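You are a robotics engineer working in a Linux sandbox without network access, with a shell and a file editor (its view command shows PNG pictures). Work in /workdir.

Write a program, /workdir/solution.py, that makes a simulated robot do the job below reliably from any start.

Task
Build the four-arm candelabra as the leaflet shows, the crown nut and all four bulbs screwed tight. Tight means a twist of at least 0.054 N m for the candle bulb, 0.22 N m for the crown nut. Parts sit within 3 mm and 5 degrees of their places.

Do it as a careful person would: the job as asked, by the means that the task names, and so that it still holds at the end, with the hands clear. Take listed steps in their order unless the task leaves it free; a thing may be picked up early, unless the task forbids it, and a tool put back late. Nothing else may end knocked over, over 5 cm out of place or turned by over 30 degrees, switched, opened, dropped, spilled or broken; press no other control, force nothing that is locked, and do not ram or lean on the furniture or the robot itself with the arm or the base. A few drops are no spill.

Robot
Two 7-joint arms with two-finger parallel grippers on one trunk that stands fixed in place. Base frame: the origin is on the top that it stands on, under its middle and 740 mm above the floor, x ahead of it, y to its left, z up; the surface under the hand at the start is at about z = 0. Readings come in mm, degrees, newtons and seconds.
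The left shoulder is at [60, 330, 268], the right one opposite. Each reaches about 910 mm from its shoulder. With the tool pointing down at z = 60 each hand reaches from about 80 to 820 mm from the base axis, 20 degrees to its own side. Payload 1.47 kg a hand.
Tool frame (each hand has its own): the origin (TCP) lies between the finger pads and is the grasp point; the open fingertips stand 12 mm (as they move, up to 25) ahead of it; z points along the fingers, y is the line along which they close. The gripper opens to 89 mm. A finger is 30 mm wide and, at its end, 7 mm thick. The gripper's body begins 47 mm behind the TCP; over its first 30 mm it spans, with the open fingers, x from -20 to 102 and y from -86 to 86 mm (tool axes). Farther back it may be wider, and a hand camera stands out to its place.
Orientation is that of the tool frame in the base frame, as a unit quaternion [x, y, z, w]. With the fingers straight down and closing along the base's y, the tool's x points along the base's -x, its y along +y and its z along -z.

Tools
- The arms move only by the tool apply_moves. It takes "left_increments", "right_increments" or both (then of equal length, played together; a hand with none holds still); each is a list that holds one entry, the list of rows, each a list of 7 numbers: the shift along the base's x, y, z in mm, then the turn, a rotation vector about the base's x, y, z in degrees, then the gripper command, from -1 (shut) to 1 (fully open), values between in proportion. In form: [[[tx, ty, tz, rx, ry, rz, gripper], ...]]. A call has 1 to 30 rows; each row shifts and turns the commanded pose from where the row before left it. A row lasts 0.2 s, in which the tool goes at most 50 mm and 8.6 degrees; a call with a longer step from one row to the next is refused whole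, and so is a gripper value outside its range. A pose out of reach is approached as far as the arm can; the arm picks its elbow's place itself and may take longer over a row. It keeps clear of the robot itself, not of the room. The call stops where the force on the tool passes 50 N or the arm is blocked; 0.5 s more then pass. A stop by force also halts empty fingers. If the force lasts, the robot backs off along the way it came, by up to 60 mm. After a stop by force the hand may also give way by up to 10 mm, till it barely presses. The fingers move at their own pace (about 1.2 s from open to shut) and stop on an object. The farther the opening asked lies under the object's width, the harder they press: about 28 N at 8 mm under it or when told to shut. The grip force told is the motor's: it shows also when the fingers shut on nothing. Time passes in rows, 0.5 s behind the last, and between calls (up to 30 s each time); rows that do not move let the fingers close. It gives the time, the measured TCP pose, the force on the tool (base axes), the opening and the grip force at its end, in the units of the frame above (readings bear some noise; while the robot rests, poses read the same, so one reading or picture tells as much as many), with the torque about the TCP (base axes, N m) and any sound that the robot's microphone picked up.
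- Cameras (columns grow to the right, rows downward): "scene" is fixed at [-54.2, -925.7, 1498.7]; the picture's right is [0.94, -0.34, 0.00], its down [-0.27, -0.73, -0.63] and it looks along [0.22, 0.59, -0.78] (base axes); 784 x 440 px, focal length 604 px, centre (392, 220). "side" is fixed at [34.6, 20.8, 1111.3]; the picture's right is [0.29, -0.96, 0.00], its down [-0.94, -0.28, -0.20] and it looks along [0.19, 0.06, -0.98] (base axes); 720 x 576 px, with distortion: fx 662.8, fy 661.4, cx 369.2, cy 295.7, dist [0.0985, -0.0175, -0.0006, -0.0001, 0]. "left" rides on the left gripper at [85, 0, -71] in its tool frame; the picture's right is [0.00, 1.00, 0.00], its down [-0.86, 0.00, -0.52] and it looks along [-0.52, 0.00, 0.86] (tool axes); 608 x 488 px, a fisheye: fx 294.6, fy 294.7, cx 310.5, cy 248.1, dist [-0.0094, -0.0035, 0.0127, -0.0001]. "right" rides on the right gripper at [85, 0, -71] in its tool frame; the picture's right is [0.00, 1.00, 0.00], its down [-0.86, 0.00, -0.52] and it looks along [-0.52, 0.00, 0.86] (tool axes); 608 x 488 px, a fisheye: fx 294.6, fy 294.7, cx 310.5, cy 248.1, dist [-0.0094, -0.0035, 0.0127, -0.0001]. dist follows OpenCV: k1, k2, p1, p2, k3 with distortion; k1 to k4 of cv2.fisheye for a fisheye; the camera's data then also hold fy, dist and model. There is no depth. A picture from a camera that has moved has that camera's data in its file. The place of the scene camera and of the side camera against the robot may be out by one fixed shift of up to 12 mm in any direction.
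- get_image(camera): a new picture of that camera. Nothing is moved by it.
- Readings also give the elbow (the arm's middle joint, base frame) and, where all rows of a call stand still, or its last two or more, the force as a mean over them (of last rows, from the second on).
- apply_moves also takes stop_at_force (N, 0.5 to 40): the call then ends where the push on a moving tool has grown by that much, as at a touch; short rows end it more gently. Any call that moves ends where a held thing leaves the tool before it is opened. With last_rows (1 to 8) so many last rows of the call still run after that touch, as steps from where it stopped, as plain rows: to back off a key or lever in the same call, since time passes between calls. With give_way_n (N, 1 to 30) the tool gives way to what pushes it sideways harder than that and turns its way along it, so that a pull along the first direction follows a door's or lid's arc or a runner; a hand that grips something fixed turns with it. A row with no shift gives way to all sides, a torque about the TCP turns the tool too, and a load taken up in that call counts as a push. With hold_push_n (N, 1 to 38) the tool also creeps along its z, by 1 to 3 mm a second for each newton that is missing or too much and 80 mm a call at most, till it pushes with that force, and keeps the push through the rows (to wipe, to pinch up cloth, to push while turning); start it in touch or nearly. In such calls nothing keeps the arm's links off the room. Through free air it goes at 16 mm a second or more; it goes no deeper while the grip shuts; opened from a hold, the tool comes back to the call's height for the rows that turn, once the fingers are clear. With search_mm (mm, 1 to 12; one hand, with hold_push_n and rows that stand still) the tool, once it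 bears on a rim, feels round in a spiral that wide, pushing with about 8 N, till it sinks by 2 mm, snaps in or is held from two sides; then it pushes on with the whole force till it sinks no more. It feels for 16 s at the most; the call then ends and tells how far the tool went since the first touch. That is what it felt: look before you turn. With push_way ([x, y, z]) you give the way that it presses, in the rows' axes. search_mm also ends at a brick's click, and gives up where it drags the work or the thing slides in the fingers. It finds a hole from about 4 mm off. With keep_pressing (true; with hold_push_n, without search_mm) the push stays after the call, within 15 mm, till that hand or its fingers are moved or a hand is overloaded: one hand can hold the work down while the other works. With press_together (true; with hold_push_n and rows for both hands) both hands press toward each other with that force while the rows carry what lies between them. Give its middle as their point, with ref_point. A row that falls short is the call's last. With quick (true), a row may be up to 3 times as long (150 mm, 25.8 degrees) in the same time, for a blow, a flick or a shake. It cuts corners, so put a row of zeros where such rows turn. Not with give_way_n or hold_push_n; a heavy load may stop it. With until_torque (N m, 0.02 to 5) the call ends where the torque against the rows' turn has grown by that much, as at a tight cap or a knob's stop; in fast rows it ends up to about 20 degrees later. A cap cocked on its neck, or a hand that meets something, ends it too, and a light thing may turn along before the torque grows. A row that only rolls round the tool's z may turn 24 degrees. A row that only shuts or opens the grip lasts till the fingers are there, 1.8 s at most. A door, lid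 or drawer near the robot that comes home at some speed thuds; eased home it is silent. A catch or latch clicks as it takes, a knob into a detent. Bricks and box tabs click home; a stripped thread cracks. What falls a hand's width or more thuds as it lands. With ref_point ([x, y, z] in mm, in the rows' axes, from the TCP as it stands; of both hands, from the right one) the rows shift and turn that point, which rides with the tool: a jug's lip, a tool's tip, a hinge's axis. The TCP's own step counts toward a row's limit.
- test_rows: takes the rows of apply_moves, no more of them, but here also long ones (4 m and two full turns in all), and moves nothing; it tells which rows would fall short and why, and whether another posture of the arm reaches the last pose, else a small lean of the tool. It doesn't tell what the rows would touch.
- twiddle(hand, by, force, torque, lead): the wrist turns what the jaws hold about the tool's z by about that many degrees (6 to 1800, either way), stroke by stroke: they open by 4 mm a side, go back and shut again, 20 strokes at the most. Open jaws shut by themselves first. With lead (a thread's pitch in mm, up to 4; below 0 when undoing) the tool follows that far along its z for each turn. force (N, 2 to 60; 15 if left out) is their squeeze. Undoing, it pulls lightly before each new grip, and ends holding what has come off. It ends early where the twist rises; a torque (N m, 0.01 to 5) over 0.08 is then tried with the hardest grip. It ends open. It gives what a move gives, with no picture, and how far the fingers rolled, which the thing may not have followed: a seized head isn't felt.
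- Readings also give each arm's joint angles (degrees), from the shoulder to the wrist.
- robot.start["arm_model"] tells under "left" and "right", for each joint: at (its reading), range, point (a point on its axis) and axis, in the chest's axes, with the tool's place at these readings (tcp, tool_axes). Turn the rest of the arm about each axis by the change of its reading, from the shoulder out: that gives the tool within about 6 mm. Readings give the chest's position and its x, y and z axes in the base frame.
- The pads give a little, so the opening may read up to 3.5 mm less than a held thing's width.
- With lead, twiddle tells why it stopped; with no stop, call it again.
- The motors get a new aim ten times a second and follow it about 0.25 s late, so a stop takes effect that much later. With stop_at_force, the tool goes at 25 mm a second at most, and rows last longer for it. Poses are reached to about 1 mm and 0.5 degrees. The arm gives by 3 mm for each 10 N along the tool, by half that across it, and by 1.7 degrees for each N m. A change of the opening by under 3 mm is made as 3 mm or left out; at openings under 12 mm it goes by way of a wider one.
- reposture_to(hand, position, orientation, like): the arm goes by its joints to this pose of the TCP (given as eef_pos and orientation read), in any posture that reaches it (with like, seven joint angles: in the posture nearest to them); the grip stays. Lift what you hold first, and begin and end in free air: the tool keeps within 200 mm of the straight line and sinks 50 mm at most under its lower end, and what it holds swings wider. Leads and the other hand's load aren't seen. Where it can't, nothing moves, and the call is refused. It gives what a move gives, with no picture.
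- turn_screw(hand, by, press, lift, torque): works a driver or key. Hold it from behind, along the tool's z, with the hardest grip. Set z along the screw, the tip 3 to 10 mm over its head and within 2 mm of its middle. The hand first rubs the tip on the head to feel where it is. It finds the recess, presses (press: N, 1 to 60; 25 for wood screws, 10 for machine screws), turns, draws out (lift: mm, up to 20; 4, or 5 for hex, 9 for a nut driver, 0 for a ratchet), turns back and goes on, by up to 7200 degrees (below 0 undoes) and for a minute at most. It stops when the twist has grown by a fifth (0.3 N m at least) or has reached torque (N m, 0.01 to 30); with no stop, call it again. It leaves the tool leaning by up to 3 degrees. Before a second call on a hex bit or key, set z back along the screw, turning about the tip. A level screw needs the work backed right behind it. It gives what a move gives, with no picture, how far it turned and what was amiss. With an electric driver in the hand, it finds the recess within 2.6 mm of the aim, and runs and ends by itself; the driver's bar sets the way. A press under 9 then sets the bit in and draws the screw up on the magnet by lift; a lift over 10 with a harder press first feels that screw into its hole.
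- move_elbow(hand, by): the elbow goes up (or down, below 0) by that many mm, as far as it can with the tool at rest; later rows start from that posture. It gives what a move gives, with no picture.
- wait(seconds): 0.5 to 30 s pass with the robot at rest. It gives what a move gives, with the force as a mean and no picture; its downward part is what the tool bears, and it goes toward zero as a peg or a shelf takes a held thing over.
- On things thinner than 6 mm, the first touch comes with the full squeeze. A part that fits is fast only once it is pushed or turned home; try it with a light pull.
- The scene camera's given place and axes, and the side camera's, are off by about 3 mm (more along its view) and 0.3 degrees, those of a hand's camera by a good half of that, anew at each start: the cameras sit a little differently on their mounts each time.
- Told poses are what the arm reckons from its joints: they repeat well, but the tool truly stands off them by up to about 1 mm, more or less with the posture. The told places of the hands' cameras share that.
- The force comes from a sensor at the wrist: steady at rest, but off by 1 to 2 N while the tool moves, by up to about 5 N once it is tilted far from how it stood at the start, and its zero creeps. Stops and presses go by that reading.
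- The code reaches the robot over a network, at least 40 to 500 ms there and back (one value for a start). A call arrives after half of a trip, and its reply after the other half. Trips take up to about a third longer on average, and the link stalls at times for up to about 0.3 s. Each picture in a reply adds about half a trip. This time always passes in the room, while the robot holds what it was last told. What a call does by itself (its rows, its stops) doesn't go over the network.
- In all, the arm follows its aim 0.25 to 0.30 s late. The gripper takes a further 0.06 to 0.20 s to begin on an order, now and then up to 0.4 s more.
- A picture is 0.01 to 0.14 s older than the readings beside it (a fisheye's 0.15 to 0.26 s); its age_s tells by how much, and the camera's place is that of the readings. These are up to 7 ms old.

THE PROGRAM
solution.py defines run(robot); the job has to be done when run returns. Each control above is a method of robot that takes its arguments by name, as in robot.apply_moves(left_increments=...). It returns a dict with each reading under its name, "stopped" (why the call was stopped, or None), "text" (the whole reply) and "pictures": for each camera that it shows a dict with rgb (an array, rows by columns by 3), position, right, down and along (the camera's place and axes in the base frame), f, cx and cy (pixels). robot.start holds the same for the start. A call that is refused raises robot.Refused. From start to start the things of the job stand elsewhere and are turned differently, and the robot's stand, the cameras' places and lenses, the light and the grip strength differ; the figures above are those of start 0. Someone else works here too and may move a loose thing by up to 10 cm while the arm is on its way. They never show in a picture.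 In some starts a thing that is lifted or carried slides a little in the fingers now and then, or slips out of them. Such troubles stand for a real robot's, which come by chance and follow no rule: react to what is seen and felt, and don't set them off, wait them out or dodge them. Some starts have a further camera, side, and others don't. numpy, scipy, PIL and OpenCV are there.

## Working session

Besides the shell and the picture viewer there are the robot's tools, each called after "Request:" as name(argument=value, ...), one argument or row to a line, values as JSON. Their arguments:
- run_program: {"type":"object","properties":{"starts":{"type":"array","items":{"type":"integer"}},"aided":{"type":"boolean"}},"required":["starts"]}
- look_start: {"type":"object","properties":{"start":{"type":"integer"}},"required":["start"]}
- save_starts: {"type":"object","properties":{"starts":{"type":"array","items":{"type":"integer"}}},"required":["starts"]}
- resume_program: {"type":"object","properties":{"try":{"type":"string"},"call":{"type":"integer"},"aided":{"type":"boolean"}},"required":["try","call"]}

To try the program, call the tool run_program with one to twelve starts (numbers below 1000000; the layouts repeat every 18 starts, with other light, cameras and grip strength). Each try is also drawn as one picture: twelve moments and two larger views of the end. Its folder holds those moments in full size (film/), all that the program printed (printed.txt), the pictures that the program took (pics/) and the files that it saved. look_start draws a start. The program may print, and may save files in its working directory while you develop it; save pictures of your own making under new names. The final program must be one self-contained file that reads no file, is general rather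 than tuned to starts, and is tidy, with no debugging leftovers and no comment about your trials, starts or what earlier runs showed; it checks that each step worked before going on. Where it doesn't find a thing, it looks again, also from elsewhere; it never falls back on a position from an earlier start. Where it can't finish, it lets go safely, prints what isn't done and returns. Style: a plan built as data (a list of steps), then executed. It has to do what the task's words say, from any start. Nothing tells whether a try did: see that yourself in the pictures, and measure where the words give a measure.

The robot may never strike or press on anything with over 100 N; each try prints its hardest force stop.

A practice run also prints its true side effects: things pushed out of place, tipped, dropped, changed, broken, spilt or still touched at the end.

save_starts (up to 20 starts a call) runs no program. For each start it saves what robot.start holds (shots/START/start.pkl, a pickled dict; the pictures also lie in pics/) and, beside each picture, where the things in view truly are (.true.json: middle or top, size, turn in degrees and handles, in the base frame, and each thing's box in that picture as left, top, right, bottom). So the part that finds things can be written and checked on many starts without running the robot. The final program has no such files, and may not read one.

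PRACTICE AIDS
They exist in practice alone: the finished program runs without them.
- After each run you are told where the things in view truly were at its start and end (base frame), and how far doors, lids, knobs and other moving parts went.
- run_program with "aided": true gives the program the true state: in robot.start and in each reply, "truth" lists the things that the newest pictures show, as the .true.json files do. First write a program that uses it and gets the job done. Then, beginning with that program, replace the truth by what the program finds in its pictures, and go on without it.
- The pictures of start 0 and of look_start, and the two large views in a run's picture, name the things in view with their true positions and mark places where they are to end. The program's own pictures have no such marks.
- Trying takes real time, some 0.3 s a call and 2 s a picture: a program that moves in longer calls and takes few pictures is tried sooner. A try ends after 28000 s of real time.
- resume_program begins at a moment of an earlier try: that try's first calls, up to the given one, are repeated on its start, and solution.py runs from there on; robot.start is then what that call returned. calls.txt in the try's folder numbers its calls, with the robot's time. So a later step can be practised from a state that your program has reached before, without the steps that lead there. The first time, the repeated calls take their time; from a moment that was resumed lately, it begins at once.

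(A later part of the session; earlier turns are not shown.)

View /workdir/runs/032_start3600/film.png

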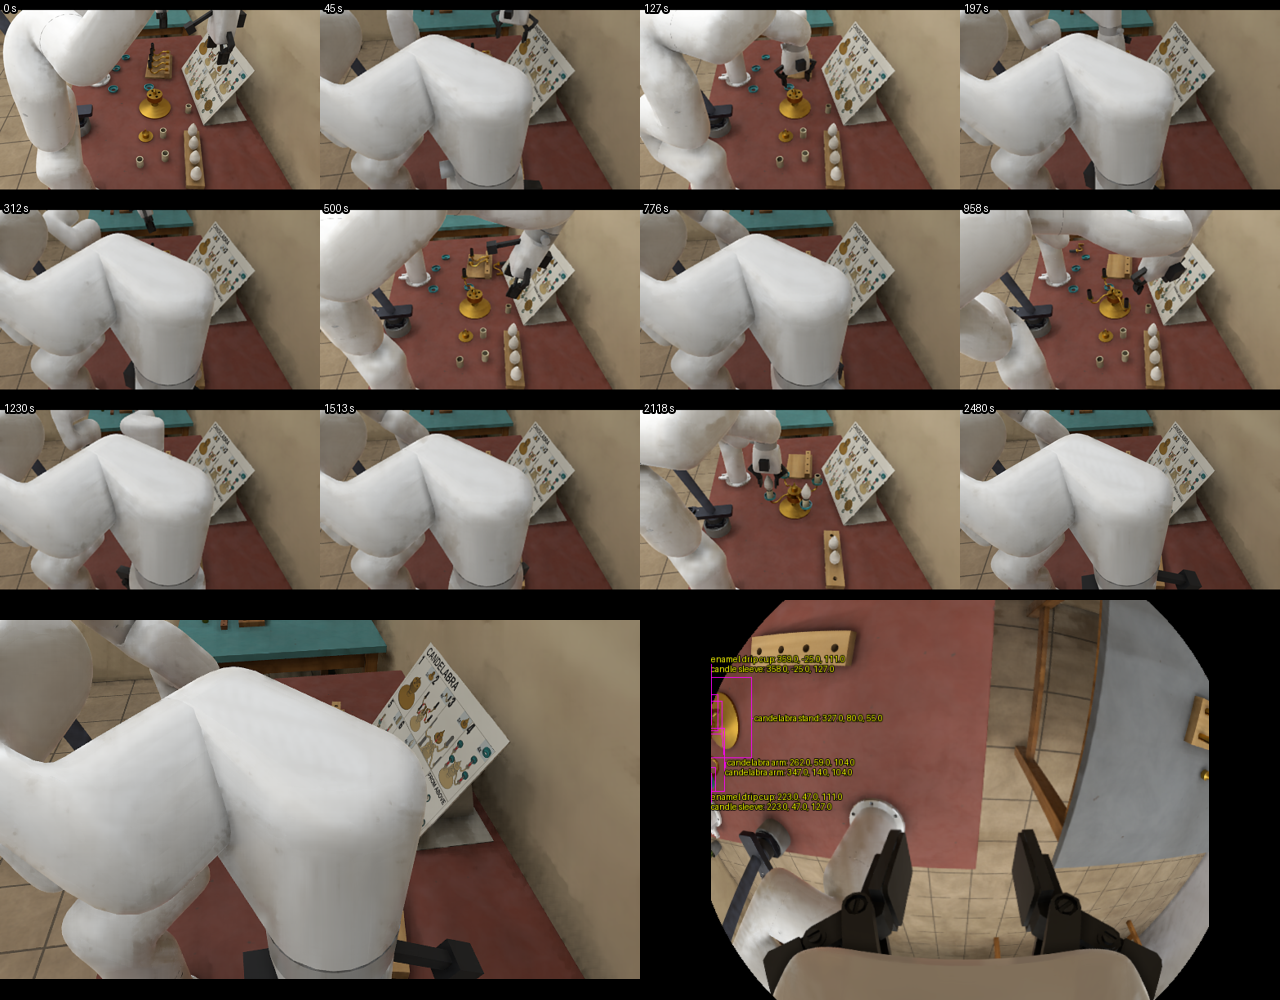

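Request:
run_program(
  starts=[3610,3611,3612,3613,3614,3615,3616,3617,7200,7205,7207],
)

```text
start 3610: the program ran to its end; ended at 1867 s after 971 calls; force stops 0; side effects: none; picture: runs/033_start3610/film.png
truly, at the start (base frame, mm): candelabra stand middle [376.0, 67.0, 55.0], turned -43.0 degrees; candelabra arm middle [372.0, 528.0, 54.0], turned -179.0 degrees; enamel drip cup middle [122.0, 478.0, 7.0], turned -64.0 degrees; candle sleeve middle [312.0, -88.0, 19.0], turned -112.0 degrees; candelabra arm middle [373.0, 468.0, 54.0], turned -179.0 degrees; enamel drip cup middle [162.0, 339.0, 7.0], turned -79.0 degrees; candle sleeve middle [239.0, -96.0, 19.0], turned -64.0 degrees; candelabra arm middle [373.0, 408.0, 54.0], turned -179.0 degrees; enamel drip cup middle [248.0, 395.0, 7.0], turned -80.0 degrees; candle sleeve middle [307.0, -207.0, 19.0], turned -115.0 degrees; candelabra arm middle [374.0, 348.0, 54.0], turned -179.0 degrees; enamel drip cup middle [176.0, 210.0, 7.0], turned -105.0 degrees; candle sleeve middle [339.0, -308.0, 19.0], turned -88.0 degrees; candle bulb middle [450.0, -103.0, 51.0], turned 82.0 degrees; candle bulb middle [442.0, -162.0, 51.0], turned 82.0 degrees; candle bulb middle [433.0, -222.0, 51.0], turned 82.0 degrees
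truly, at the end (base frame, mm): candelabra stand middle [376.0, 67.0, 55.0], turned -43.0 degrees; candelabra arm middle [426.0, 21.0, 104.0], turned -43.0 degrees; enamel drip cup middle [450.0, 147.0, 111.0], turned 103.0 degrees; candle sleeve middle [296.0, 140.0, 127.0], turned -20.0 degrees; candelabra arm middle [326.0, 113.0, 104.0], turned 137.0 degrees; enamel drip cup middle [296.0, 140.0, 111.0], turned 117.0 degrees; candle sleeve middle [451.0, 147.0, 127.0], turned 45.0 degrees; candelabra arm middle [329.0, 17.0, 104.0], turned -134.0 degrees; enamel drip cup middle [301.0, -12.0, 111.0], turned -18.0 degrees; candle sleeve middle [456.0, -6.0, 127.0], turned -81.0 degrees; candelabra arm middle [423.0, 117.0, 104.0], turned 47.0 degrees; enamel drip cup middle [457.0, -7.0, 111.0], turned 152.0 degrees; candle sleeve middle [301.0, -11.0, 127.0], turned 152.0 degrees; candle bulb middle [296.0, 141.0, 172.0], turned 26.0 degrees; candle bulb middle [301.0, -12.0, 172.0], turned 26.0 degrees; candle bulb middle [450.0, 147.0, 172.0], turned 173.0 degrees
set on drip cup 4: the drip cup is not where it was
The candelabra is built.

start 3611: the program ran to its end; ended at 1752 s after 964 calls; force stops 0; side effects: none; picture: runs/033_start3611/film.png
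truly, at the start (base frame, mm): candelabra stand middle [358.0, 116.0, 55.0], turned -23.0 degrees; candelabra arm middle [418.0, 529.0, 54.0], turned 170.0 degrees; enamel drip cup middle [126.0, 446.0, 7.0], turned -109.0 degrees; candle sleeve middle [233.0, -62.0, 19.0], turned -60.0 degrees; candelabra arm middle [407.0, 470.0, 54.0], turned 170.0 degrees; enamel drip cup middle [232.0, 441.0, 7.0], turned -106.0 degrees; candle sleeve middle [362.0, -88.0, 19.0], turned -117.0 degrees; candelabra arm middle [396.0, 411.0, 54.0], turned 170.0 degrees; enamel drip cup middle [152.0, 227.0, 7.0], turned -58.0 degrees; candle sleeve middle [311.0, -195.0, 19.0], turned -112.0 degrees; candelabra arm middle [385.0, 352.0, 54.0], turned 170.0 degrees; enamel drip cup middle [265.0, 297.0, 7.0], turned -66.0 degrees; candle sleeve middle [294.0, -251.0, 19.0], turned -69.0 degrees; candle bulb middle [452.0, -105.0, 51.0], turned 92.0 degrees; candle bulb middle [454.0, -165.0, 51.0], turned 92.0 degrees; candle bulb middle [456.0, -225.0, 51.0], turned 92.0 degrees
truly, at the end (base frame, mm): candelabra stand middle [357.0, 117.0, 55.0], turned -22.0 degrees; candelabra arm middle [420.0, 90.0, 104.0], turned -23.0 degrees; enamel drip cup middle [317.0, 15.0, 111.0], turned 34.0 degrees; candle sleeve middle [317.0, 15.0, 127.0], turned -112.0 degrees; candelabra arm middle [332.0, 53.0, 104.0], turned -112.0 degrees; enamel drip cup middle [398.0, 218.0, 111.0], turned -114.0 degrees; candle sleeve middle [257.0, 159.0, 127.0], turned -80.0 degrees; candelabra arm middle [383.0, 180.0, 104.0], turned 68.0 degrees; enamel drip cup middle [256.0, 159.0, 111.0], turned -21.0 degrees; candle sleeve middle [399.0, 218.0, 127.0], turned 122.0 degrees; candelabra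 arm middle [294.0, 143.0, 104.0], turned 157.0 degrees; enamel drip cup middle [458.0, 74.0, 111.0], turned -57.0 degrees; candle sleeve middle [458.0, 74.0, 127.0], turned -1.0 degrees; candle bulb middle [317.0, 15.0, 172.0], turned 11.0 degrees; candle bulb middle [399.0, 218.0, 173.0], turned -62.0 degrees; candle bulb middle [458.0, 74.0, 172.0], turned 161.0 degrees
set on sleeve 2: the fingers did not close on the part
The candelabra is built.

start 3612: the program ran to its end; ended at 1752 s after 895 calls; force stops 0; side effects: none; picture: runs/033_start3612/film.png
truly, at the start (base frame, mm): candelabra stand middle [307.0, -8.0, 55.0], turned -55.0 degrees; candelabra arm middle [366.0, 369.0, 54.0], turned -177.0 degrees; enamel drip cup middle [234.0, 456.0, 7.0], turned -65.0 degrees; candle sleeve middle [264.0, -188.0, 19.0], turned -99.0 degrees; candelabra arm middle [368.0, 309.0, 54.0], turned -178.0 degrees; enamel drip cup middle [197.0, 340.0, 7.0], turned -110.0 degrees; candle sleeve middle [301.0, -267.0, 19.0], turned -104.0 degrees; candelabra arm middle [371.0, 249.0, 54.0], turned -178.0 degrees; enamel drip cup middle [143.0, 203.0, 7.0], turned -57.0 degrees; candle sleeve middle [347.0, -322.0, 19.0], turned -74.0 degrees; candelabra arm middle [374.0, 189.0, 54.0], turned -178.0 degrees; enamel drip cup middle [226.0, 177.0, 7.0], turned -83.0 degrees; candle sleeve middle [292.0, -375.0, 19.0], turned -90.0 degrees; candle bulb middle [440.0, -175.0, 51.0], turned 90.0 degrees; candle bulb middle [440.0, -235.0, 51.0], turned 90.0 degrees; candle bulb middle [440.0, -295.0, 51.0], turned 90.0 degrees
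truly, at the end (base frame, mm): candelabra stand middle [307.0, -8.0, 55.0], turned -55.0 degrees; candelabra arm middle [251.0, -47.0, 104.0], turned -146.0 degrees; enamel drip cup middle [245.0, 81.0, 111.0], turned 100.0 degrees; candle sleeve middle [370.0, -97.0, 127.0], turned 24.0 degrees; candelabra arm middle [347.0, -64.0, 104.0], turned -55.0 degrees; enamel drip cup middle [370.0, -98.0, 111.0], turned 57.0 degrees; candle sleeve middle [397.0, 55.0, 127.0], turned 36.0 degrees; candelabra arm middle [268.0, 48.0, 104.0], turned 125.0 degrees; enamel drip cup middle [217.0, -70.0, 111.0], turned -8.0 degrees; candle sleeve middle [218.0, -69.0, 127.0], turned 156.0 degrees; candelabra arm middle [363.0, 31.0, 104.0], turned 35.0 degrees; enamel drip cup middle [397.0, 54.0, 111.0], turned -47.0 degrees; candle sleeve middle [245.0, 81.0, 127.0], turned 81.0 degrees; candle bulb middle [244.0, 81.0, 172.0], turned 34.0 degrees; candle bulb middle [370.0, -97.0, 173.0], turned 7.0 degrees; candle bulb middle [397.0, 55.0, 172.0], turned 5.0 degrees
The candelabra is built.

start 3613: the program ran to its end; ended at 2287 s after 1349 calls; force stops 0; side effects: none; picture: runs/033_start3613/film.png
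truly, at the start (base frame, mm): candelabra stand middle [255.0, 23.0, 55.0], turned -34.0 degrees; candelabra arm middle [326.0, 395.0, 54.0], turned -179.0 degrees; enamel drip cup middle [199.0, 462.0, 7.0], turned -94.0 degrees; candle sleeve middle [179.0, -146.0, 19.0], turned -63.0 degrees; candelabra arm middle [327.0, 335.0, 54.0], turned -179.0 degrees; enamel drip cup middle [175.0, 384.0, 7.0], turned -121.0 degrees; candle sleeve middle [265.0, -173.0, 19.0], turned -80.0 degrees; candelabra arm middle [327.0, 275.0, 54.0], turned -179.0 degrees; enamel drip cup middle [113.0, 209.0, 7.0], turned -78.0 degrees; candle sleeve middle [291.0, -275.0, 19.0], turned -110.0 degrees; candelabra arm middle [328.0, 215.0, 54.0], turned -179.0 degrees; enamel drip cup middle [188.0, 193.0, 7.0], turned -82.0 degrees; candle sleeve middle [193.0, -340.0, 19.0], turned -86.0 degrees; candle bulb middle [387.0, -151.0, 51.0], turned 95.0 degrees; candle bulb middle [393.0, -211.0, 51.0], turned 95.0 degrees; candle bulb middle [398.0, -271.0, 51.0], turned 95.0 degrees
truly, at the end (base frame, mm): candelabra stand middle [255.0, 23.0, 55.0], turned -35.0 degrees; candelabra arm middle [311.0, -16.0, 104.0], turned -35.0 degrees; enamel drip cup middle [166.0, 85.0, 111.0], turned 156.0 degrees; candle sleeve middle [345.0, -39.0, 127.0], turned 128.0 degrees; candelabra arm middle [294.0, 80.0, 104.0], turned 55.0 degrees; enamel drip cup middle [194.0, -68.0, 111.0], turned 172.0 degrees; candle sleeve middle [318.0, 113.0, 127.0], turned 140.0 degrees; candelabra arm middle [199.0, 62.0, 104.0], turned 145.0 degrees; enamel drip cup middle [317.0, 113.0, 111.0], turned -23.0 degrees; candle sleeve middle [194.0, -67.0, 127.0], turned 95.0 degrees; candelabra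 arm middle [217.0, -34.0, 104.0], turned -124.0 degrees; enamel drip cup middle [344.0, -40.0, 111.0], turned 93.0 degrees; candle sleeve middle [165.0, 85.0, 127.0], turned -64.0 degrees; candle bulb middle [317.0, 113.0, 173.0], turned 32.0 degrees; candle bulb middle [194.0, -67.0, 172.0], turned 124.0 degrees; candle bulb middle [165.0, 85.0, 172.0], turned -164.0 degrees
set in arm 2: the arm slipped out of the fingers
set in arm 3: the arm slipped out of the fingers
set in arm 4: the arm had to be laid down for a better hold
set in arm 4: the arm has moved between the fingers
The candelabra is built.

start 3614: the program ran to its end; ended at 1636 s after 861 calls; force stops 0; side effects: none; picture: runs/033_start3614/film.png
truly, at the start (base frame, mm): candelabra stand middle [379.0, 181.0, 55.0], turned -115.0 degrees; candelabra arm middle [712.0, 446.0, 54.0], turned 132.0 degrees; enamel drip cup middle [502.0, 594.0, 7.0], turned -170.0 degrees; candle sleeve middle [242.0, 96.0, 19.0], turned -169.0 degrees; candelabra arm middle [667.0, 406.0, 54.0], turned 132.0 degrees; enamel drip cup middle [440.0, 478.0, 7.0], turned -139.0 degrees; candle sleeve middle [187.0, 11.0, 19.0], turned -135.0 degrees; candelabra arm middle [623.0, 366.0, 54.0], turned 132.0 degrees; enamel drip cup middle [376.0, 439.0, 7.0], turned -150.0 degrees; candle sleeve middle [103.0, 53.0, 19.0], turned -127.0 degrees; candelabra arm middle [578.0, 326.0, 54.0], turned 132.0 degrees; enamel drip cup middle [428.0, 336.0, 7.0], turned -153.0 degrees; candle sleeve middle [78.0, -83.0, 19.0], turned -125.0 degrees; candle bulb middle [311.0, 8.0, 51.0], turned 61.0 degrees; candle bulb middle [282.0, -44.0, 51.0], turned 61.0 degrees; candle bulb middle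 [253.0, -97.0, 51.0], turned 61.0 degrees
truly, at the end (base frame, mm): candelabra stand middle [378.0, 181.0, 55.0], turned -115.0 degrees; candelabra arm middle [440.0, 152.0, 104.0], turned -25.0 degrees; enamel drip cup middle [332.0, 83.0, 111.0], turned 13.0 degrees; candle sleeve middle [477.0, 134.0, 127.0], turned -117.0 degrees; candelabra arm middle [408.0, 243.0, 104.0], turned 65.0 degrees; enamel drip cup middle [280.0, 228.0, 111.0], turned -180.0 degrees; candle sleeve middle [425.0, 280.0, 127.0], turned 50.0 degrees; candelabra arm middle [316.0, 211.0, 104.0], turned 154.0 degrees; enamel drip cup middle [425.0, 279.0, 111.0], turned -145.0 degrees; candle sleeve middle [331.0, 83.0, 127.0], turned 148.0 degrees; candelabra arm middle [349.0, 119.0, 104.0], turned -116.0 degrees; enamel drip cup middle [477.0, 134.0, 111.0], turned -28.0 degrees; candle sleeve middle [280.0, 228.0, 127.0], turned 120.0 degrees; candle bulb middle [331.0, 83.0, 172.0], turned -25.0 degrees; candle bulb middle [477.0, 134.0, 173.0], turned -83.0 degrees; candle bulb middle [280.0, 228.0, 172.0], turned -142.0 degrees
The candelabra is built.

start 3615: the program ran to its end; ended at 1873 s after 874 calls; force stops 0; side effects: none; picture: runs/033_start3615/film.png
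truly, at the start (base frame, mm): candelabra stand middle [363.0, 103.0, 55.0], turned -60.0 degrees; candelabra arm middle [398.0, 431.0, 54.0], turned 172.0 degrees; enamel drip cup middle [172.0, 453.0, 7.0], turned -121.0 degrees; candle sleeve middle [264.0, -113.0, 19.0], turned -64.0 degrees; candelabra arm middle [389.0, 372.0, 54.0], turned 172.0 degrees; enamel drip cup middle [248.0, 443.0, 7.0], turned -89.0 degrees; candle sleeve middle [337.0, -134.0, 19.0], turned -103.0 degrees; candelabra arm middle [380.0, 312.0, 54.0], turned 172.0 degrees; enamel drip cup middle [202.0, 345.0, 7.0], turned -107.0 degrees; candle sleeve middle [226.0, -255.0, 19.0], turned -123.0 degrees; candelabra arm middle [372.0, 253.0, 54.0], turned 172.0 degrees; enamel drip cup middle [128.0, 165.0, 7.0], turned -116.0 degrees; candle sleeve middle [304.0, -301.0, 19.0], turned -103.0 degrees; candle bulb middle [457.0, -60.0, 51.0], turned 78.0 degrees; candle bulb middle [445.0, -118.0, 51.0], turned 78.0 degrees; candle bulb middle [432.0, -177.0, 51.0], turned 78.0 degrees
truly, at the end (base frame, mm): candelabra stand middle [363.0, 102.0, 55.0], turned -60.0 degrees; candelabra arm middle [396.0, 42.0, 104.0], turned -62.0 degrees; enamel drip cup middle [268.0, 49.0, 111.0], turned -137.0 degrees; candle sleeve middle [414.0, 7.0, 127.0], turned -65.0 degrees; candelabra arm middle [303.0, 69.0, 104.0], turned -151.0 degrees; enamel drip cup middle [458.0, 155.0, 111.0], turned 139.0 degrees; candle sleeve middle [458.0, 155.0, 127.0], turned -13.0 degrees; candelabra arm middle [423.0, 136.0, 104.0], turned 29.0 degrees; enamel drip cup middle [415.0, 6.0, 111.0], turned 71.0 degrees; candle sleeve middle [310.0, 197.0, 127.0], turned -123.0 degrees; candelabra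 arm middle [329.0, 162.0, 104.0], turned 119.0 degrees; enamel drip cup middle [310.0, 197.0, 111.0], turned -101.0 degrees; candle sleeve middle [268.0, 50.0, 127.0], turned 32.0 degrees; candle bulb middle [415.0, 6.0, 173.0], turned -27.0 degrees; candle bulb middle [268.0, 49.0, 173.0], turned -141.0 degrees; candle bulb middle [458.0, 155.0, 172.0], turned -158.0 degrees
The candelabra is built.

start 3616: the program ran to its end; ended at 1639 s after 863 calls; force stops 0; side effects: none; picture: runs/033_start3616/film.png
truly, at the start (base frame, mm): candelabra stand middle [290.0, 8.0, 55.0], turned -23.0 degrees; candelabra arm middle [323.0, 453.0, 54.0], turned -170.0 degrees; enamel drip cup middle [116.0, 450.0, 7.0], turned -70.0 degrees; candle sleeve middle [225.0, -174.0, 19.0], turned -85.0 degrees; candelabra arm middle [333.0, 394.0, 54.0], turned -170.0 degrees; enamel drip cup middle [200.0, 380.0, 7.0], turned -89.0 degrees; candle sleeve middle [274.0, -143.0, 19.0], turned -61.0 degrees; candelabra arm middle [343.0, 334.0, 54.0], turned -170.0 degrees; enamel drip cup middle [119.0, 179.0, 7.0], turned -70.0 degrees; candle sleeve middle [225.0, -279.0, 19.0], turned -72.0 degrees; candelabra arm middle [354.0, 275.0, 54.0], turned -170.0 degrees; enamel drip cup middle [197.0, 260.0, 7.0], turned -100.0 degrees; candle sleeve middle [223.0, -230.0, 19.0], turned -87.0 degrees; candle bulb middle [370.0, -185.0, 51.0], turned 85.0 degrees; candle bulb middle [364.0, -245.0, 51.0], turned 85.0 degrees; candle bulb middle [359.0, -305.0, 51.0], turned 85.0 degrees
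truly, at the end (base frame, mm): candelabra stand middle [290.0, 8.0, 55.0], turned -23.0 degrees; candelabra arm middle [353.0, -19.0, 104.0], turned -23.0 degrees; enamel drip cup middle [247.0, -92.0, 111.0], turned -150.0 degrees; candle sleeve middle [247.0, -92.0, 127.0], turned 130.0 degrees; candelabra arm middle [263.0, -55.0, 104.0], turned -113.0 degrees; enamel drip cup middle [332.0, 108.0, 111.0], turned 172.0 degrees; candle sleeve middle [332.0, 109.0, 127.0], turned -8.0 degrees; candelabra arm middle [316.0, 71.0, 104.0], turned 67.0 degrees; enamel drip cup middle [390.0, -35.0, 111.0], turned -169.0 degrees; candle sleeve middle [189.0, 50.0, 127.0], turned -81.0 degrees; candelabra arm middle [227.0, 35.0, 104.0], turned 157.0 degrees; enamel drip cup middle [190.0, 50.0, 111.0], turned -153.0 degrees; candle sleeve middle [390.0, -35.0, 127.0], turned 69.0 degrees; candle bulb middle [247.0, -93.0, 172.0], turned -147.0 degrees; candle bulb middle [332.0, 108.0, 173.0], turned 35.0 degrees; candle bulb middle [390.0, -35.0, 172.0], turned 19.0 degrees
The candelabra is built.

start 3617: the program ran to its end; ended at 1643 s after 859 calls; force stops 0; side effects: none; picture: runs/033_start3617/film.png
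truly, at the start (base frame, mm): candelabra stand middle [315.0, 22.0, 55.0], turned -76.0 degrees; candelabra arm middle [412.0, 369.0, 54.0], turned -175.0 degrees; enamel drip cup middle [162.0, 409.0, 7.0], turned -53.0 degrees; candle sleeve middle [319.0, -100.0, 19.0], turned -60.0 degrees; candelabra arm middle [416.0, 309.0, 54.0], turned -175.0 degrees; enamel drip cup middle [146.0, 209.0, 7.0], turned -62.0 degrees; candle sleeve middle [273.0, -299.0, 19.0], turned -92.0 degrees; candelabra arm middle [421.0, 250.0, 54.0], turned -175.0 degrees; enamel drip cup middle [257.0, 256.0, 7.0], turned -85.0 degrees; candle sleeve middle [220.0, -325.0, 19.0], turned -87.0 degrees; candelabra arm middle [426.0, 190.0, 54.0], turned -175.0 degrees; enamel drip cup middle [247.0, 170.0, 7.0], turned -108.0 degrees; candle sleeve middle [327.0, -300.0, 19.0], turned -84.0 degrees; candle bulb middle [442.0, -156.0, 51.0], turned 77.0 degrees; candle bulb middle [428.0, -215.0, 51.0], turned 77.0 degrees; candle bulb middle [415.0, -273.0, 51.0], turned 77.0 degrees
truly, at the end (base frame, mm): candelabra stand middle [315.0, 22.0, 55.0], turned -76.0 degrees; candelabra arm middle [298.0, 89.0, 104.0], turned 104.0 degrees; enamel drip cup middle [341.0, -84.0, 111.0], turned 67.0 degrees; candle sleeve middle [209.0, -5.0, 127.0], turned 120.0 degrees; candelabra arm middle [331.0, -44.0, 104.0], turned -76.0 degrees; enamel drip cup middle [210.0, -5.0, 111.0], turned 12.0 degrees; candle sleeve middle [289.0, 128.0, 127.0], turned -18.0 degrees; candelabra arm middle [381.0, 39.0, 104.0], turned 14.0 degrees; enamel drip cup middle [289.0, 128.0, 111.0], turned -116.0 degrees; candle sleeve middle [421.0, 49.0, 127.0], turned 17.0 degrees; candelabra arm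 middle [248.0, 5.0, 104.0], turned -166.0 degrees; enamel drip cup middle [420.0, 49.0, 111.0], turned 8.0 degrees; candle sleeve middle [341.0, -84.0, 127.0], turned 108.0 degrees; candle bulb middle [420.0, 49.0, 173.0], turned 19.0 degrees; candle bulb middle [209.0, -5.0, 172.0], turned 19.0 degrees; candle bulb middle [289.0, 128.0, 172.0], turned 166.0 degrees
The candelabra is built.

start 7200: the program ran to its end; ended at 2077 s after 1066 calls; force stops 0; side effects: none; picture: runs/033_start7200/film.png
truly, at the start (base frame, mm): candelabra stand middle [327.0, 80.0, 55.0], turned -72.0 degrees; candelabra arm middle [408.0, 494.0, 54.0], turned 169.0 degrees; enamel drip cup middle [209.0, 514.0, 7.0], turned -101.0 degrees; candle sleeve middle [470.0, 32.0, 19.0], turned -80.0 degrees; candelabra arm middle [396.0, 436.0, 54.0], turned 169.0 degrees; enamel drip cup middle [152.0, 408.0, 7.0], turned -115.0 degrees; candle sleeve middle [340.0, -88.0, 19.0], turned -114.0 degrees; candelabra arm middle [385.0, 377.0, 54.0], turned 169.0 degrees; enamel drip cup middle [140.0, 229.0, 7.0], turned -115.0 degrees; candle sleeve middle [331.0, -194.0, 19.0], turned -91.0 degrees; candelabra arm middle [373.0, 318.0, 54.0], turned 169.0 degrees; enamel drip cup middle [315.0, 218.0, 7.0], turned -85.0 degrees; candle sleeve middle [239.0, -205.0, 19.0], turned -80.0 degrees; candle bulb middle [448.0, -119.0, 51.0], turned 79.0 degrees; candle bulb middle [437.0, -178.0, 51.0], turned 79.0 degrees; candle bulb middle [426.0, -237.0, 51.0], turned 79.0 degrees
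truly, at the end (base frame, mm): candelabra stand middle [327.0, 80.0, 55.0], turned -72.0 degrees; candelabra arm middle [307.0, 145.0, 104.0], turned 107.0 degrees; enamel drip cup middle [295.0, 184.0, 111.0], turned 73.0 degrees; candle sleeve middle [224.0, 46.0, 127.0], turned -132.0 degrees; candelabra arm middle [393.0, 100.0, 104.0], turned 17.0 degrees; enamel drip cup middle [361.0, -24.0, 111.0], turned 36.0 degrees; candle sleeve middle [432.0, 112.0, 127.0], turned -80.0 degrees; candelabra arm middle [348.0, 14.0, 104.0], turned -73.0 degrees; enamel drip cup middle [224.0, 46.0, 111.0], turned -37.0 degrees; candle sleeve middle [295.0, 183.0, 127.0], turned 2.0 degrees; candelabra arm middle [262.0, 59.0, 104.0], turned -162.0 degrees; enamel drip cup middle [432.0, 112.0, 111.0], turned 68.0 degrees; candle sleeve middle [360.0, -24.0, 127.0], turned -15.0 degrees; candle bulb middle [360.0, -24.0, 172.0], turned -7.0 degrees; candle bulb middle [296.0, 184.0, 172.0], turned -23.0 degrees; candle bulb middle [223.0, 46.0, 173.0], turned 9.0 degrees
set in arm 1: the arm has moved between the fingers
set in arm 2: the arm has moved between the fingers
The candelabra is built.

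start 7205: the program ran to its end; ended at 2844 s after 1607 calls; force stops 0; side effects: none; picture: runs/033_start7205/film.png
truly, at the start (base frame, mm): candelabra stand middle [309.0, 9.0, 55.0], turned -30.0 degrees; candelabra arm middle [398.0, 414.0, 54.0], turned -175.0 degrees; enamel drip cup middle [177.0, 432.0, 7.0], turned -86.0 degrees; candle sleeve middle [323.0, -220.0, 19.0], turned -94.0 degrees; candelabra arm middle [404.0, 354.0, 54.0], turned -175.0 degrees; enamel drip cup middle [175.0, 278.0, 7.0], turned -80.0 degrees; candle sleeve middle [274.0, -275.0, 19.0], turned -73.0 degrees; candelabra arm middle [409.0, 295.0, 54.0], turned -175.0 degrees; enamel drip cup middle [323.0, 154.0, 7.0], turned -106.0 degrees; candle sleeve middle [236.0, -335.0, 19.0], turned -86.0 degrees; candelabra arm middle [415.0, 235.0, 54.0], turned -175.0 degrees; enamel drip cup middle [164.0, 130.0, 7.0], turned -102.0 degrees; candle sleeve middle [230.0, -406.0, 19.0], turned -53.0 degrees; candle bulb middle [465.0, -158.0, 51.0], turned 70.0 degrees; candle bulb middle [444.0, -214.0, 51.0], turned 70.0 degrees; candle bulb middle [423.0, -271.0, 51.0], turned 70.0 degrees
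truly, at the end (base frame, mm): candelabra stand middle [309.0, 9.0, 55.0], turned -30.0 degrees; candelabra arm middle [344.0, 68.0, 104.0], turned 60.0 degrees; enamel drip cup middle [215.0, 63.0, 111.0], turned 69.0 degrees; candle sleeve middle [215.0, 63.0, 127.0], turned 56.0 degrees; candelabra arm middle [275.0, -51.0, 104.0], turned -120.0 degrees; enamel drip cup middle [364.0, 103.0, 111.0], turned -110.0 degrees; candle sleeve middle [403.0, -47.0, 127.0], turned 137.0 degrees; candelabra arm middle [369.0, -26.0, 104.0], turned -31.0 degrees; enamel drip cup middle [404.0, -47.0, 111.0], turned 58.0 degrees; candle sleeve middle [255.0, -86.0, 127.0], turned 62.0 degrees; candelabra arm middle [250.0, 43.0, 104.0], turned 150.0 degrees; enamel drip cup middle [255.0, -86.0, 111.0], turned -163.0 degrees; candle sleeve middle [364.0, 103.0, 127.0], turned 154.0 degrees; candle bulb middle [364.0, 103.0, 172.0], turned -6.0 degrees; candle bulb middle [403.0, -47.0, 173.0], turned -5.0 degrees; candle bulb middle [215.0, 63.0, 172.0], turned 11.0 degrees
set in arm 1: the arm has moved between the fingers
set in arm 1: the arm has moved between the fingers
set on drip cup 3: the drip cup slipped out of the fingers
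set on drip cup 4: the drip cup was not made out between the fingers
set on drip cup 4: the drip cup was not made out between the fingers
set on drip cup 4: the drip cup was not made out between the fingers
The candelabra is built.

start 7207: the program ran to its end; ended at 2099 s after 959 calls; force stops 0; side effects: none; picture: runs/033_start7207/film.png
truly, at the start (base frame, mm): candelabra stand middle [325.0, 3.0, 55.0], turned -52.0 degrees; candelabra arm middle [394.0, 360.0, 54.0], turned 178.0 degrees; enamel drip cup middle [368.0, 451.0, 7.0], turned -122.0 degrees; candle sleeve middle [453.0, -134.0, 19.0], turned -101.0 degrees; candelabra arm middle [392.0, 300.0, 54.0], turned 178.0 degrees; enamel drip cup middle [254.0, 374.0, 7.0], turned -82.0 degrees; candle sleeve middle [324.0, -170.0, 19.0], turned -79.0 degrees; candelabra arm middle [390.0, 240.0, 54.0], turned 178.0 degrees; enamel drip cup middle [151.0, 195.0, 7.0], turned -107.0 degrees; candle sleeve middle [211.0, -283.0, 19.0], turned -75.0 degrees; candelabra arm middle [388.0, 180.0, 54.0], turned 178.0 degrees; enamel drip cup middle [162.0, 87.0, 7.0], turned -68.0 degrees; candle sleeve middle [346.0, -313.0, 19.0], turned -65.0 degrees; candle bulb middle [417.0, -207.0, 51.0], turned 103.0 degrees; candle bulb middle [431.0, -265.0, 51.0], turned 103.0 degrees; candle bulb middle [445.0, -324.0, 51.0], turned 103.0 degrees
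truly, at the end (base frame, mm): candelabra stand middle [325.0, 3.0, 55.0], turned -52.0 degrees; candelabra arm middle [366.0, -52.0, 104.0], turned -54.0 degrees; enamel drip cup middle [258.0, 89.0, 111.0], turned 48.0 degrees; candle sleeve middle [258.0, 89.0, 127.0], turned -94.0 degrees; candelabra arm middle [283.0, 57.0, 104.0], turned 128.0 degrees; enamel drip cup middle [390.0, -85.0, 111.0], turned 149.0 degrees; candle sleeve middle [411.0, 69.0, 127.0], turned 17.0 degrees; candelabra arm middle [270.0, -39.0, 104.0], turned -143.0 degrees; enamel drip cup middle [238.0, -64.0, 111.0], turned 126.0 degrees; candle sleeve middle [238.0, -64.0, 127.0], turned -67.0 degrees; candelabra arm middle [379.0, 44.0, 104.0], turned 37.0 degrees; enamel drip cup middle [412.0, 69.0, 111.0], turned -147.0 degrees; candle sleeve middle [390.0, -84.0, 127.0], turned -15.0 degrees; candle bulb middle [390.0, -84.0, 173.0], turned 21.0 degrees; candle bulb middle [258.0, 89.0, 172.0], turned 36.0 degrees; candle bulb middle [238.0, -63.0, 172.0], turned -8.0 degrees
set on drip cup 2: the fingers did not close on the part
The candelabra is built.
```

```bash
cd /workdir; ls runs/033_start3615 runs/033_start3615/film | head -40; ls runs/033_start3615/pics | tail -5; cat runs/033_start3615/printed.txt | cut -c1-300; grep -l CRASH runs/033_*/log.txt; ls shots | head -30; cat shots/0/pics/*scene*.true.json 2>/dev/null | head -c 900
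```

```text
runs/033_start3615:
calls.txt
film
film.png
log.txt
pics
printed.txt
shots.pkl
solution.py

runs/033_start3615/film:
00_0s.png
01_45s.png
02_91s.png
03_142s.png
04_221s.png
05_350s.png
06_601s.png
07_825s.png
08_1019s.png
09_1197s.png
10_1496s.png
11_1873s.png
915_left.png
917_left.json
917_left.png
931_left.json
931_left.png
The candelabra is built.
0
1
10
100
1001
11
12
13
14
15
16
17
2
2345
3
31337
4
424242
5
500003
6
7
77777
8
9
918273
{"time_s": 0.0, "things": [{"name": "candelabra stand", "centre": [327.0, 80.0, 55.0], "size": [144.0, 144.0, 110.0], "yaw": -72.0, "tilt": 0, "foot_top_z": [0.0, 110.0]}, {"name": "candelabra arm", "centre": [408.0, 494.0, 54.0], "size": [109.0, 28.0, 84.0], "yaw": 169.0, "tilt": 2, "foot_top_z": [10.0, 99.0], "box": [361, 139, 393, 158]}, {"name": "enamel drip cup", "centre": [209.0, 514.0, 7.0], "size": [46.0, 49.0, 14.0], "yaw": -101.0, "tilt": 0, "foot_top_z": [0.0, 14.0], "box": [313, 162, 327, 174]}, {"name": "candle sleeve", "centre": [470.0, 32.0, 19.0], "size": [26.0, 26.0, 38.0], "yaw": -80.0, "tilt": 0, "foot_top_z": [0.0, 38.0], "box": [442, 246, 451, 260]}, {"name": "candelabra arm", "centre": [396.0, 435.0, 54.0], "size": [109.0, 28.0, 84.0], "yaw": 169.0, "tilt": 2, "foot_top_z": [10.0, 99.0], "box": [363, 152, 396, 170]}, {"name": "enamel drip cup", "centre": [153.0, 408
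```

```bash
cd /workdir; grep "CALIBRATED\|TRACK\|STEP\|SIGHT" runs/033_start3615/log.txt | cut -c1-140 | awk '/STEP/{printf "\n%s |", $0; next} {printf " %s |", $0}' | cut -c1-260
```

```text
STEP find the stand and the parts 0 | CALIBRATED right 5 0.69 [-1.3 -0.1  1.7  0.1 -0.1  0.1] [363.2 102.6  -0.7] 29.93 | CALIBRATED left 5 0.83 [-0.1  0.7  0.7  0.1  0.2  0.2] [363.6 102.9  -0.6] 29.92 |
STEP see that the stand has room 0 |
STEP set in arm 1 0 |    TRACK 0.82 [-0.  -0.3  0. ] 0.09 |    SIGHT 0.74 [-0.1 -0.   0. ] |    SIGHT 0.76 [-0.1 -0.   0. ] |
STEP set in arm 2 0 |    TRACK 0.75 [-0.1  0.5  0. ] 0.22 |    SIGHT 0.65 [-0.1  0.1  0. ] |    SIGHT 0.74 [-0. -0.  0.] |
STEP set in arm 3 0 |    TRACK 0.78 [ 0.2 -0.3  0. ] -0.03 |    SIGHT 0.78 [-0.2  0.1  0. ] |    SIGHT 0.76 [-0.2  0.1  0. ] |
STEP set in arm 4 0 |    TRACK 0.82 [0.1 0.4 0. ] -0.18 |    SIGHT 0.79 [-0.1 -0.   0. ] |    SIGHT 0.78 [-0.2 -0.2  0. ] |
STEP set on the crown nut 0 |    TRACK 0.73 [-0.6 -0.4  0. ] 0.11 |    SIGHT 0.67 [0.3 0.  0. ] |    SIGHT 0.68 [-0.1  0.2  0. ] |
STEP screw the crown nut tight 0 |
STEP set on drip cup 1 0 |    TRACK 0.78 [-0.7  0.1  0. ] -0.43 |    SIGHT 0.64 [0.5 0.4 0. ] |    SIGHT 0.61 [0.5 0.4 0. ] |
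STEP set on drip cup 2 0 |    TRACK 0.76 [ 1.1 -0.5  0. ] 0.22 |    SIGHT 0.54 [-0.2  0.4  0. ] |    SIGHT 0.55 [-0.4  0.4  0. ] |
STEP set on drip cup 3 0 |    TRACK 0.74 [0.4 0.3 0. ] -0.04 |    SIGHT 0.54 [-0.5 -0.3  0. ] |    SIGHT 0.65 [-0.9 -0.4  0. ] |
STEP set on drip cup 4 0 |    TRACK 0.83 [-0.7  1.   0. ] -0.26 |    SIGHT 0.59 [ 0.4 -0.6  0. ] |    SIGHT 0.65 [ 0.5 -0.6  0. ] |
STEP set on sleeve 1 0 |    TRACK 0.87 [ 0.  -0.2  0. ] 0.07 |    SIGHT 0.85 [ 0.2 -0.5  0. ] |    SIGHT 0.87 [ 0.3 -0.5  0. ] |
STEP set on sleeve 2 0 |    TRACK 0.88 [-0.7 -0.7  0. ] 0.0 |    SIGHT 0.79 [0.2 0.1 0. ] |    SIGHT 0.85 [0.2 0.2 0. ] |
STEP set on sleeve 3 0 |    TRACK 0.85 [1.  0.2 0. ] 0.21 |    SIGHT 0.85 [-0.2 -0.2  0. ] |    SIGHT 0.85 [-0.4 -0.1  0. ] |
STEP set on sleeve 4 0 |    TRACK 0.81 [-0.6 -0.4  0. ] -0.16 |    SIGHT 0.71 [-0.1  0.1  0. ] |    SIGHT 0.7 [0.  0.2 0. ] |
STEP set in bulb 1 0 |    TRACK 0.84 [-0.2  0.7  0. ] -0.01 |    SIGHT 0.85 [ 0.1 -0.1  0. ] |    SIGHT 0.89 [ 0.1 -0.1  0. ] |
STEP screw bulb 1 tight 0 |
STEP set in bulb 2 0 |    TRACK 0.74 [ 0.1 -0.3  0. ] 0.06 |    SIGHT 0.89 [-0.  -0.1  0. ] |    SIGHT 0.91 [ 0.1 -0.2  0. ] |
STEP screw bulb 2 tight 0 |
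STEP set in bulb 3 0 |    TRACK 0.76 [-0.8 -0.1  0. ] -0.51 |    SIGHT 0.88 [-0.2 -0.2  0. ] |    SIGHT 0.9 [-0.2 -0.2  0. ] |
STEP screw bulb 3 tight 0 |
STEP set in bulb 4 0 |    TRACK 0.84 [0.3 0.6 0. ] -0.02 |    SIGHT 0.89 [-0.1  1.   0. ] |    SIGHT 0.92 [-0.1  0.8  0. ] |
STEP screw bulb 4 tight 0 |
STEP take the hands clear 0 |
```

```bash
cd /workdir; awk '/STEP set in bulb 1 0/{f=1} /STEP set in bulb 2 0/{exit} f' runs/033_start3615/log.txt | sed -e 's/ j \[[^]]*\]//' | cut -c1-200 | tail -32
```

```text
   . 1243.5 r repos [474.5  -6.3 254.6 -51.3   0.6  -0.2] F [-0.1 -0.1  0.4] Mz 0.01 w 34.6 {'position': [474.1754438628167, -6.949584054718628, 254.7943372319581], 'like': [np.float64(38.003786293924
   . 1245.4 r repos [477.9   7.3 254.9  -0.5   0.9  -0.2] F [-0.1 -0.1  0.2] Mz 0.01 w 34.6 {'position': [477.6238230128838, 6.886762303902856, 254.7943372319581], 'like': [np.float64(38.6259012609353
   . 1247.1 r apply [477.8   7.2 254.9  -0.7   0.9  -0.2] F [-0.1 -0.1  0.3] Mz 0.01 w 34.6  
   # pic 105
   GAUGE 105 bulb 0.72 [ 0.  -0.1  0. ] [ 0.1  0.  -0. ]
   TRACK 0.84 [-0.2  0.7  0. ] -0.01
   SIGHT 0.85 [ 0.1 -0.1  0. ]
   . 1250.5 r apply [417.3   8.1 224.7  -0.7   0.9  -0.2] F [-0.1  0.   0.4] Mz 0.0 w 34.6  
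   # pic 106
   GAUGE 106 bulb 0.81 [-0.1 -0.  -0. ] [ 0.  0. -0.]
   SIGHT 0.89 [ 0.1 -0.1  0. ]
   . 1253.8 r apply [417.5   7.6 207.   -0.2   1.4  -0.1] F [-0.2 -0.1  0.5] Mz 0.01 w 34.6  
   . 1256.8 r apply [417.4   7.1 195.9  -0.2   1.1  -0.2] F [ 0.3 -0.6  0.6] Mz 0.0 w 34.6 {'stop_at_force': 2.5} {'stopped': "stopped in row 11 (right hand): the force on the tool changed by as much 
   TOUCH [ 0.4 -0.   9.1]
   . 1259.0 r apply [417.5   7.1 195.9  -0.1   1.1  -0.1] F [-1.  -1.   4.3] Mz 0.01 w 34.6 {'give_way_n': 1.5, 'hold_push_n': 4, 'push_way': [0, 0, -1]} 
   PRESSED [ 0.4 -0.   9.1]
   . 1263.8 r apply [ 417.8    7.6  193.5 -287.2    0.8    0.1] F [ 0.2 -0.2  3.3] Mz 0.01 w 34.6 {'hold_push_n': 3.5, 'give_way_n': 1.5, 'until_torque': 0.12} 
   STROKE [ 0.4 -0.7  6.7]
STEP screw bulb 1 tight 0
   . 1337.3 r twidd [ 416.4    7.6  187.8 -135.    -0.5   -0.4] F [ 0.  -0.2  0.6] Mz 0.01 w 51.2 {'by': 1080, 'lead': 2.8, 'torque': 0.1} {'stopped': 'the twist at the wrist rose to the torque asked 
   TWIDDLED 2.0 the twist at the wrist rose to the torque asked for 779.0
   . 1350.1 r twidd [ 416.4    7.8  187.7 -138.7   -0.4   -0.3] F [-0.1 -0.1  0.5] Mz 0.0 w 51.2 {'by': 1080, 'lead': 2.8, 'torque': 0.1} {'stopped': 'the twist at the wrist rose to the torque asked f
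   TWIDDLED 1.9 the twist at the wrist rose to the torque asked for 1.0
   . 1351.6 r apply [ 416.4    7.8  187.6 -138.7   -0.4   -0.3] F [-0.1 -0.1  0.6] Mz 0.0 w 55.0  
   . 1353.6 r apply [416.3   8.  187.7 -60.1  -0.3  -0.4] F [-0.2 -0.3  0.4] Mz 0.02 w 55.0  
   . 1354.8 r apply [416.4   7.8 187.7 -60.3  -0.2   0.1] F [-0.2 -0.2  0.5] Mz 0.02 w 55.0  
   . 1356.4 r apply [414.6   6.7 187.9 -60.1  -0.5  -0. ] F [-5.2 -3.4  3.3] Mz 0.04 w 34.9  
   . 1358.3 r apply [414.5   6.7 187.9 -60.1  -0.5  -0. ] F [-0.1 -0.1  0.6] Mz 0.02 w 55.0  
   . 1359.7 r apply [417.1   8.1 208.  -60.1  -0.3  -0. ] F [-0.1 -0.3  0.6] Mz 0.0 w 55.0  
   . 1361.5 r apply [417.1   8.1 248.1 -60.1  -0.3  -0. ] F [-0.2 -0.3  0.5] Mz 0.02 w 55.0  
   # pic 107
   STAYED bulb 0.85 0.95 [ 0.3 -2.7  0.3]
```

```bash
cd /workdir; for r in runs/032_* runs/033_*; do echo $r $(grep "STAYED bulb" $r/log.txt | tail -4 | sed 's/.*\[/[/'); done
```

```text
runs/032_start3600 [-0. -2.7 0.4] [-0.1 -1.6 0.5] [ 0.5 -0.7 -0. ] [ 0.9 -0.7 0.2]
runs/032_start3601 [-0.2 -2.8 0.6] [-0.3 -1.1 0.5] [ 0.5 -0.3 0.5] [ 1.1 -0.9 0.3]
runs/032_start3602 [-0.3 -0.7 1. ] [0.3 1.3 0.7] [ 0. -0.7 0.9] [ 0.3 -0.2 1. ]
runs/032_start3603 [ 0.6 -1.8 -0.7] [ 0.3 -1.9 -0.4] [-0.7 -0.4 -0.3] [ 0.4 -1.3 -0.2]
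runs/032_start3604 [ 0.1 -2.2 0.6] [ 0.4 -0.3 0.4] [-0.2 -0.6 0.9] [ 0.7 -0.3 0.5]
runs/032_start3605 [ 0.1 -1.7 0.4] [ 0.4 -0.8 0.2] [ 0.3 -2.4 0.4] [ 0.7 -0.3 0.7]
runs/032_start3606 [ 0.3 -1. 0.6] [ 0.1 -0.7 0.3] [0.4 0.1 0.8] [ 0.6 -0.3 0.8]
runs/032_start3607 [ 0.3 -0.1 0.2] [-0.1 -0.3 0.5] [ 0.7 -0.3 0. ] [ 0.2 -1.3 0.1]
runs/032_start3608 [ 0.5 -0.1 0.1] [ 0.2 -0.5 0.7] [ 0. -0.1 0.7] [ 1. -0.4 0.4]
runs/032_start3609 [-0.1 -0.6 0.6] [ 1.1 -0.7 0.3] [-0. -0.3 0.3] [ 0.8 -1.5 0.6]
runs/033_start3610 [ 0.3 -0.5 0.2] [ 0.3 -1.5 0.1] [ 1.4 -0.1 0.4] [ 0.3 -0.6 0.4]
runs/033_start3611 [-0.1 0.4 0.1] [ 0.1 -0.6 -0.1] [0.6 0.5 0.6] [-0.3 -1.5 0.4]
runs/033_start3612 [ 0.4 -0. 1.2] [ 0.7 -1. 1.2] [ 0.4 -1. 0.6] [ 0.6 -1.5 0.8]
runs/033_start3613 [-0.2 -0. 0. ] [ 0.2 -0.9 -0. ] [ 0.3 -0.1 0.1] [ 0.4 -0.4 -0.2]
runs/033_start3614 [ 0.4 -0.3 0.1] [ 0.2 -0.3 0.4] [0.4 0.4 0.5] [0.5 0.4 0.4]
runs/033_start3615 [ 0.3 -2.7 0.3] [ 0.1 -1.4 0.2] [ 0.2 -0.4 0.3] [ 0.7 -1.2 0.2]
runs/033_start3616 [ 0.4 -0.8 0. ] [-0.1 -1. -0. ] [ 0.5 -0.3 -0. ] [ 0.6 -0.3 0.2]
runs/033_start3617 [ 0.8 -0.3 -0.1] [ 0.5 -1.1 0.4] [ 0.2 -0.5 0.2] [ 0.3 -0.4 0.1]
runs/033_start7200 [ 0.3 -0.4 0.3] [0.5 0. 0.2] [-0.5 -0. 0.1] [ 0.6 -0.3 0.2]
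runs/033_start7205 [ 0.6 -0.8 0.2] [ 0.3 -1.5 0.1] [ 0.3 -0.4 0.1] [ 0.2 -1.6 0.2]
runs/033_start7207 [ 0.3 -2.6 -0.2] [-0.2 -0.8 -0.1] [-0.2 -0.6 -0.3] [ 0.6 -1.6 -0.4]
```

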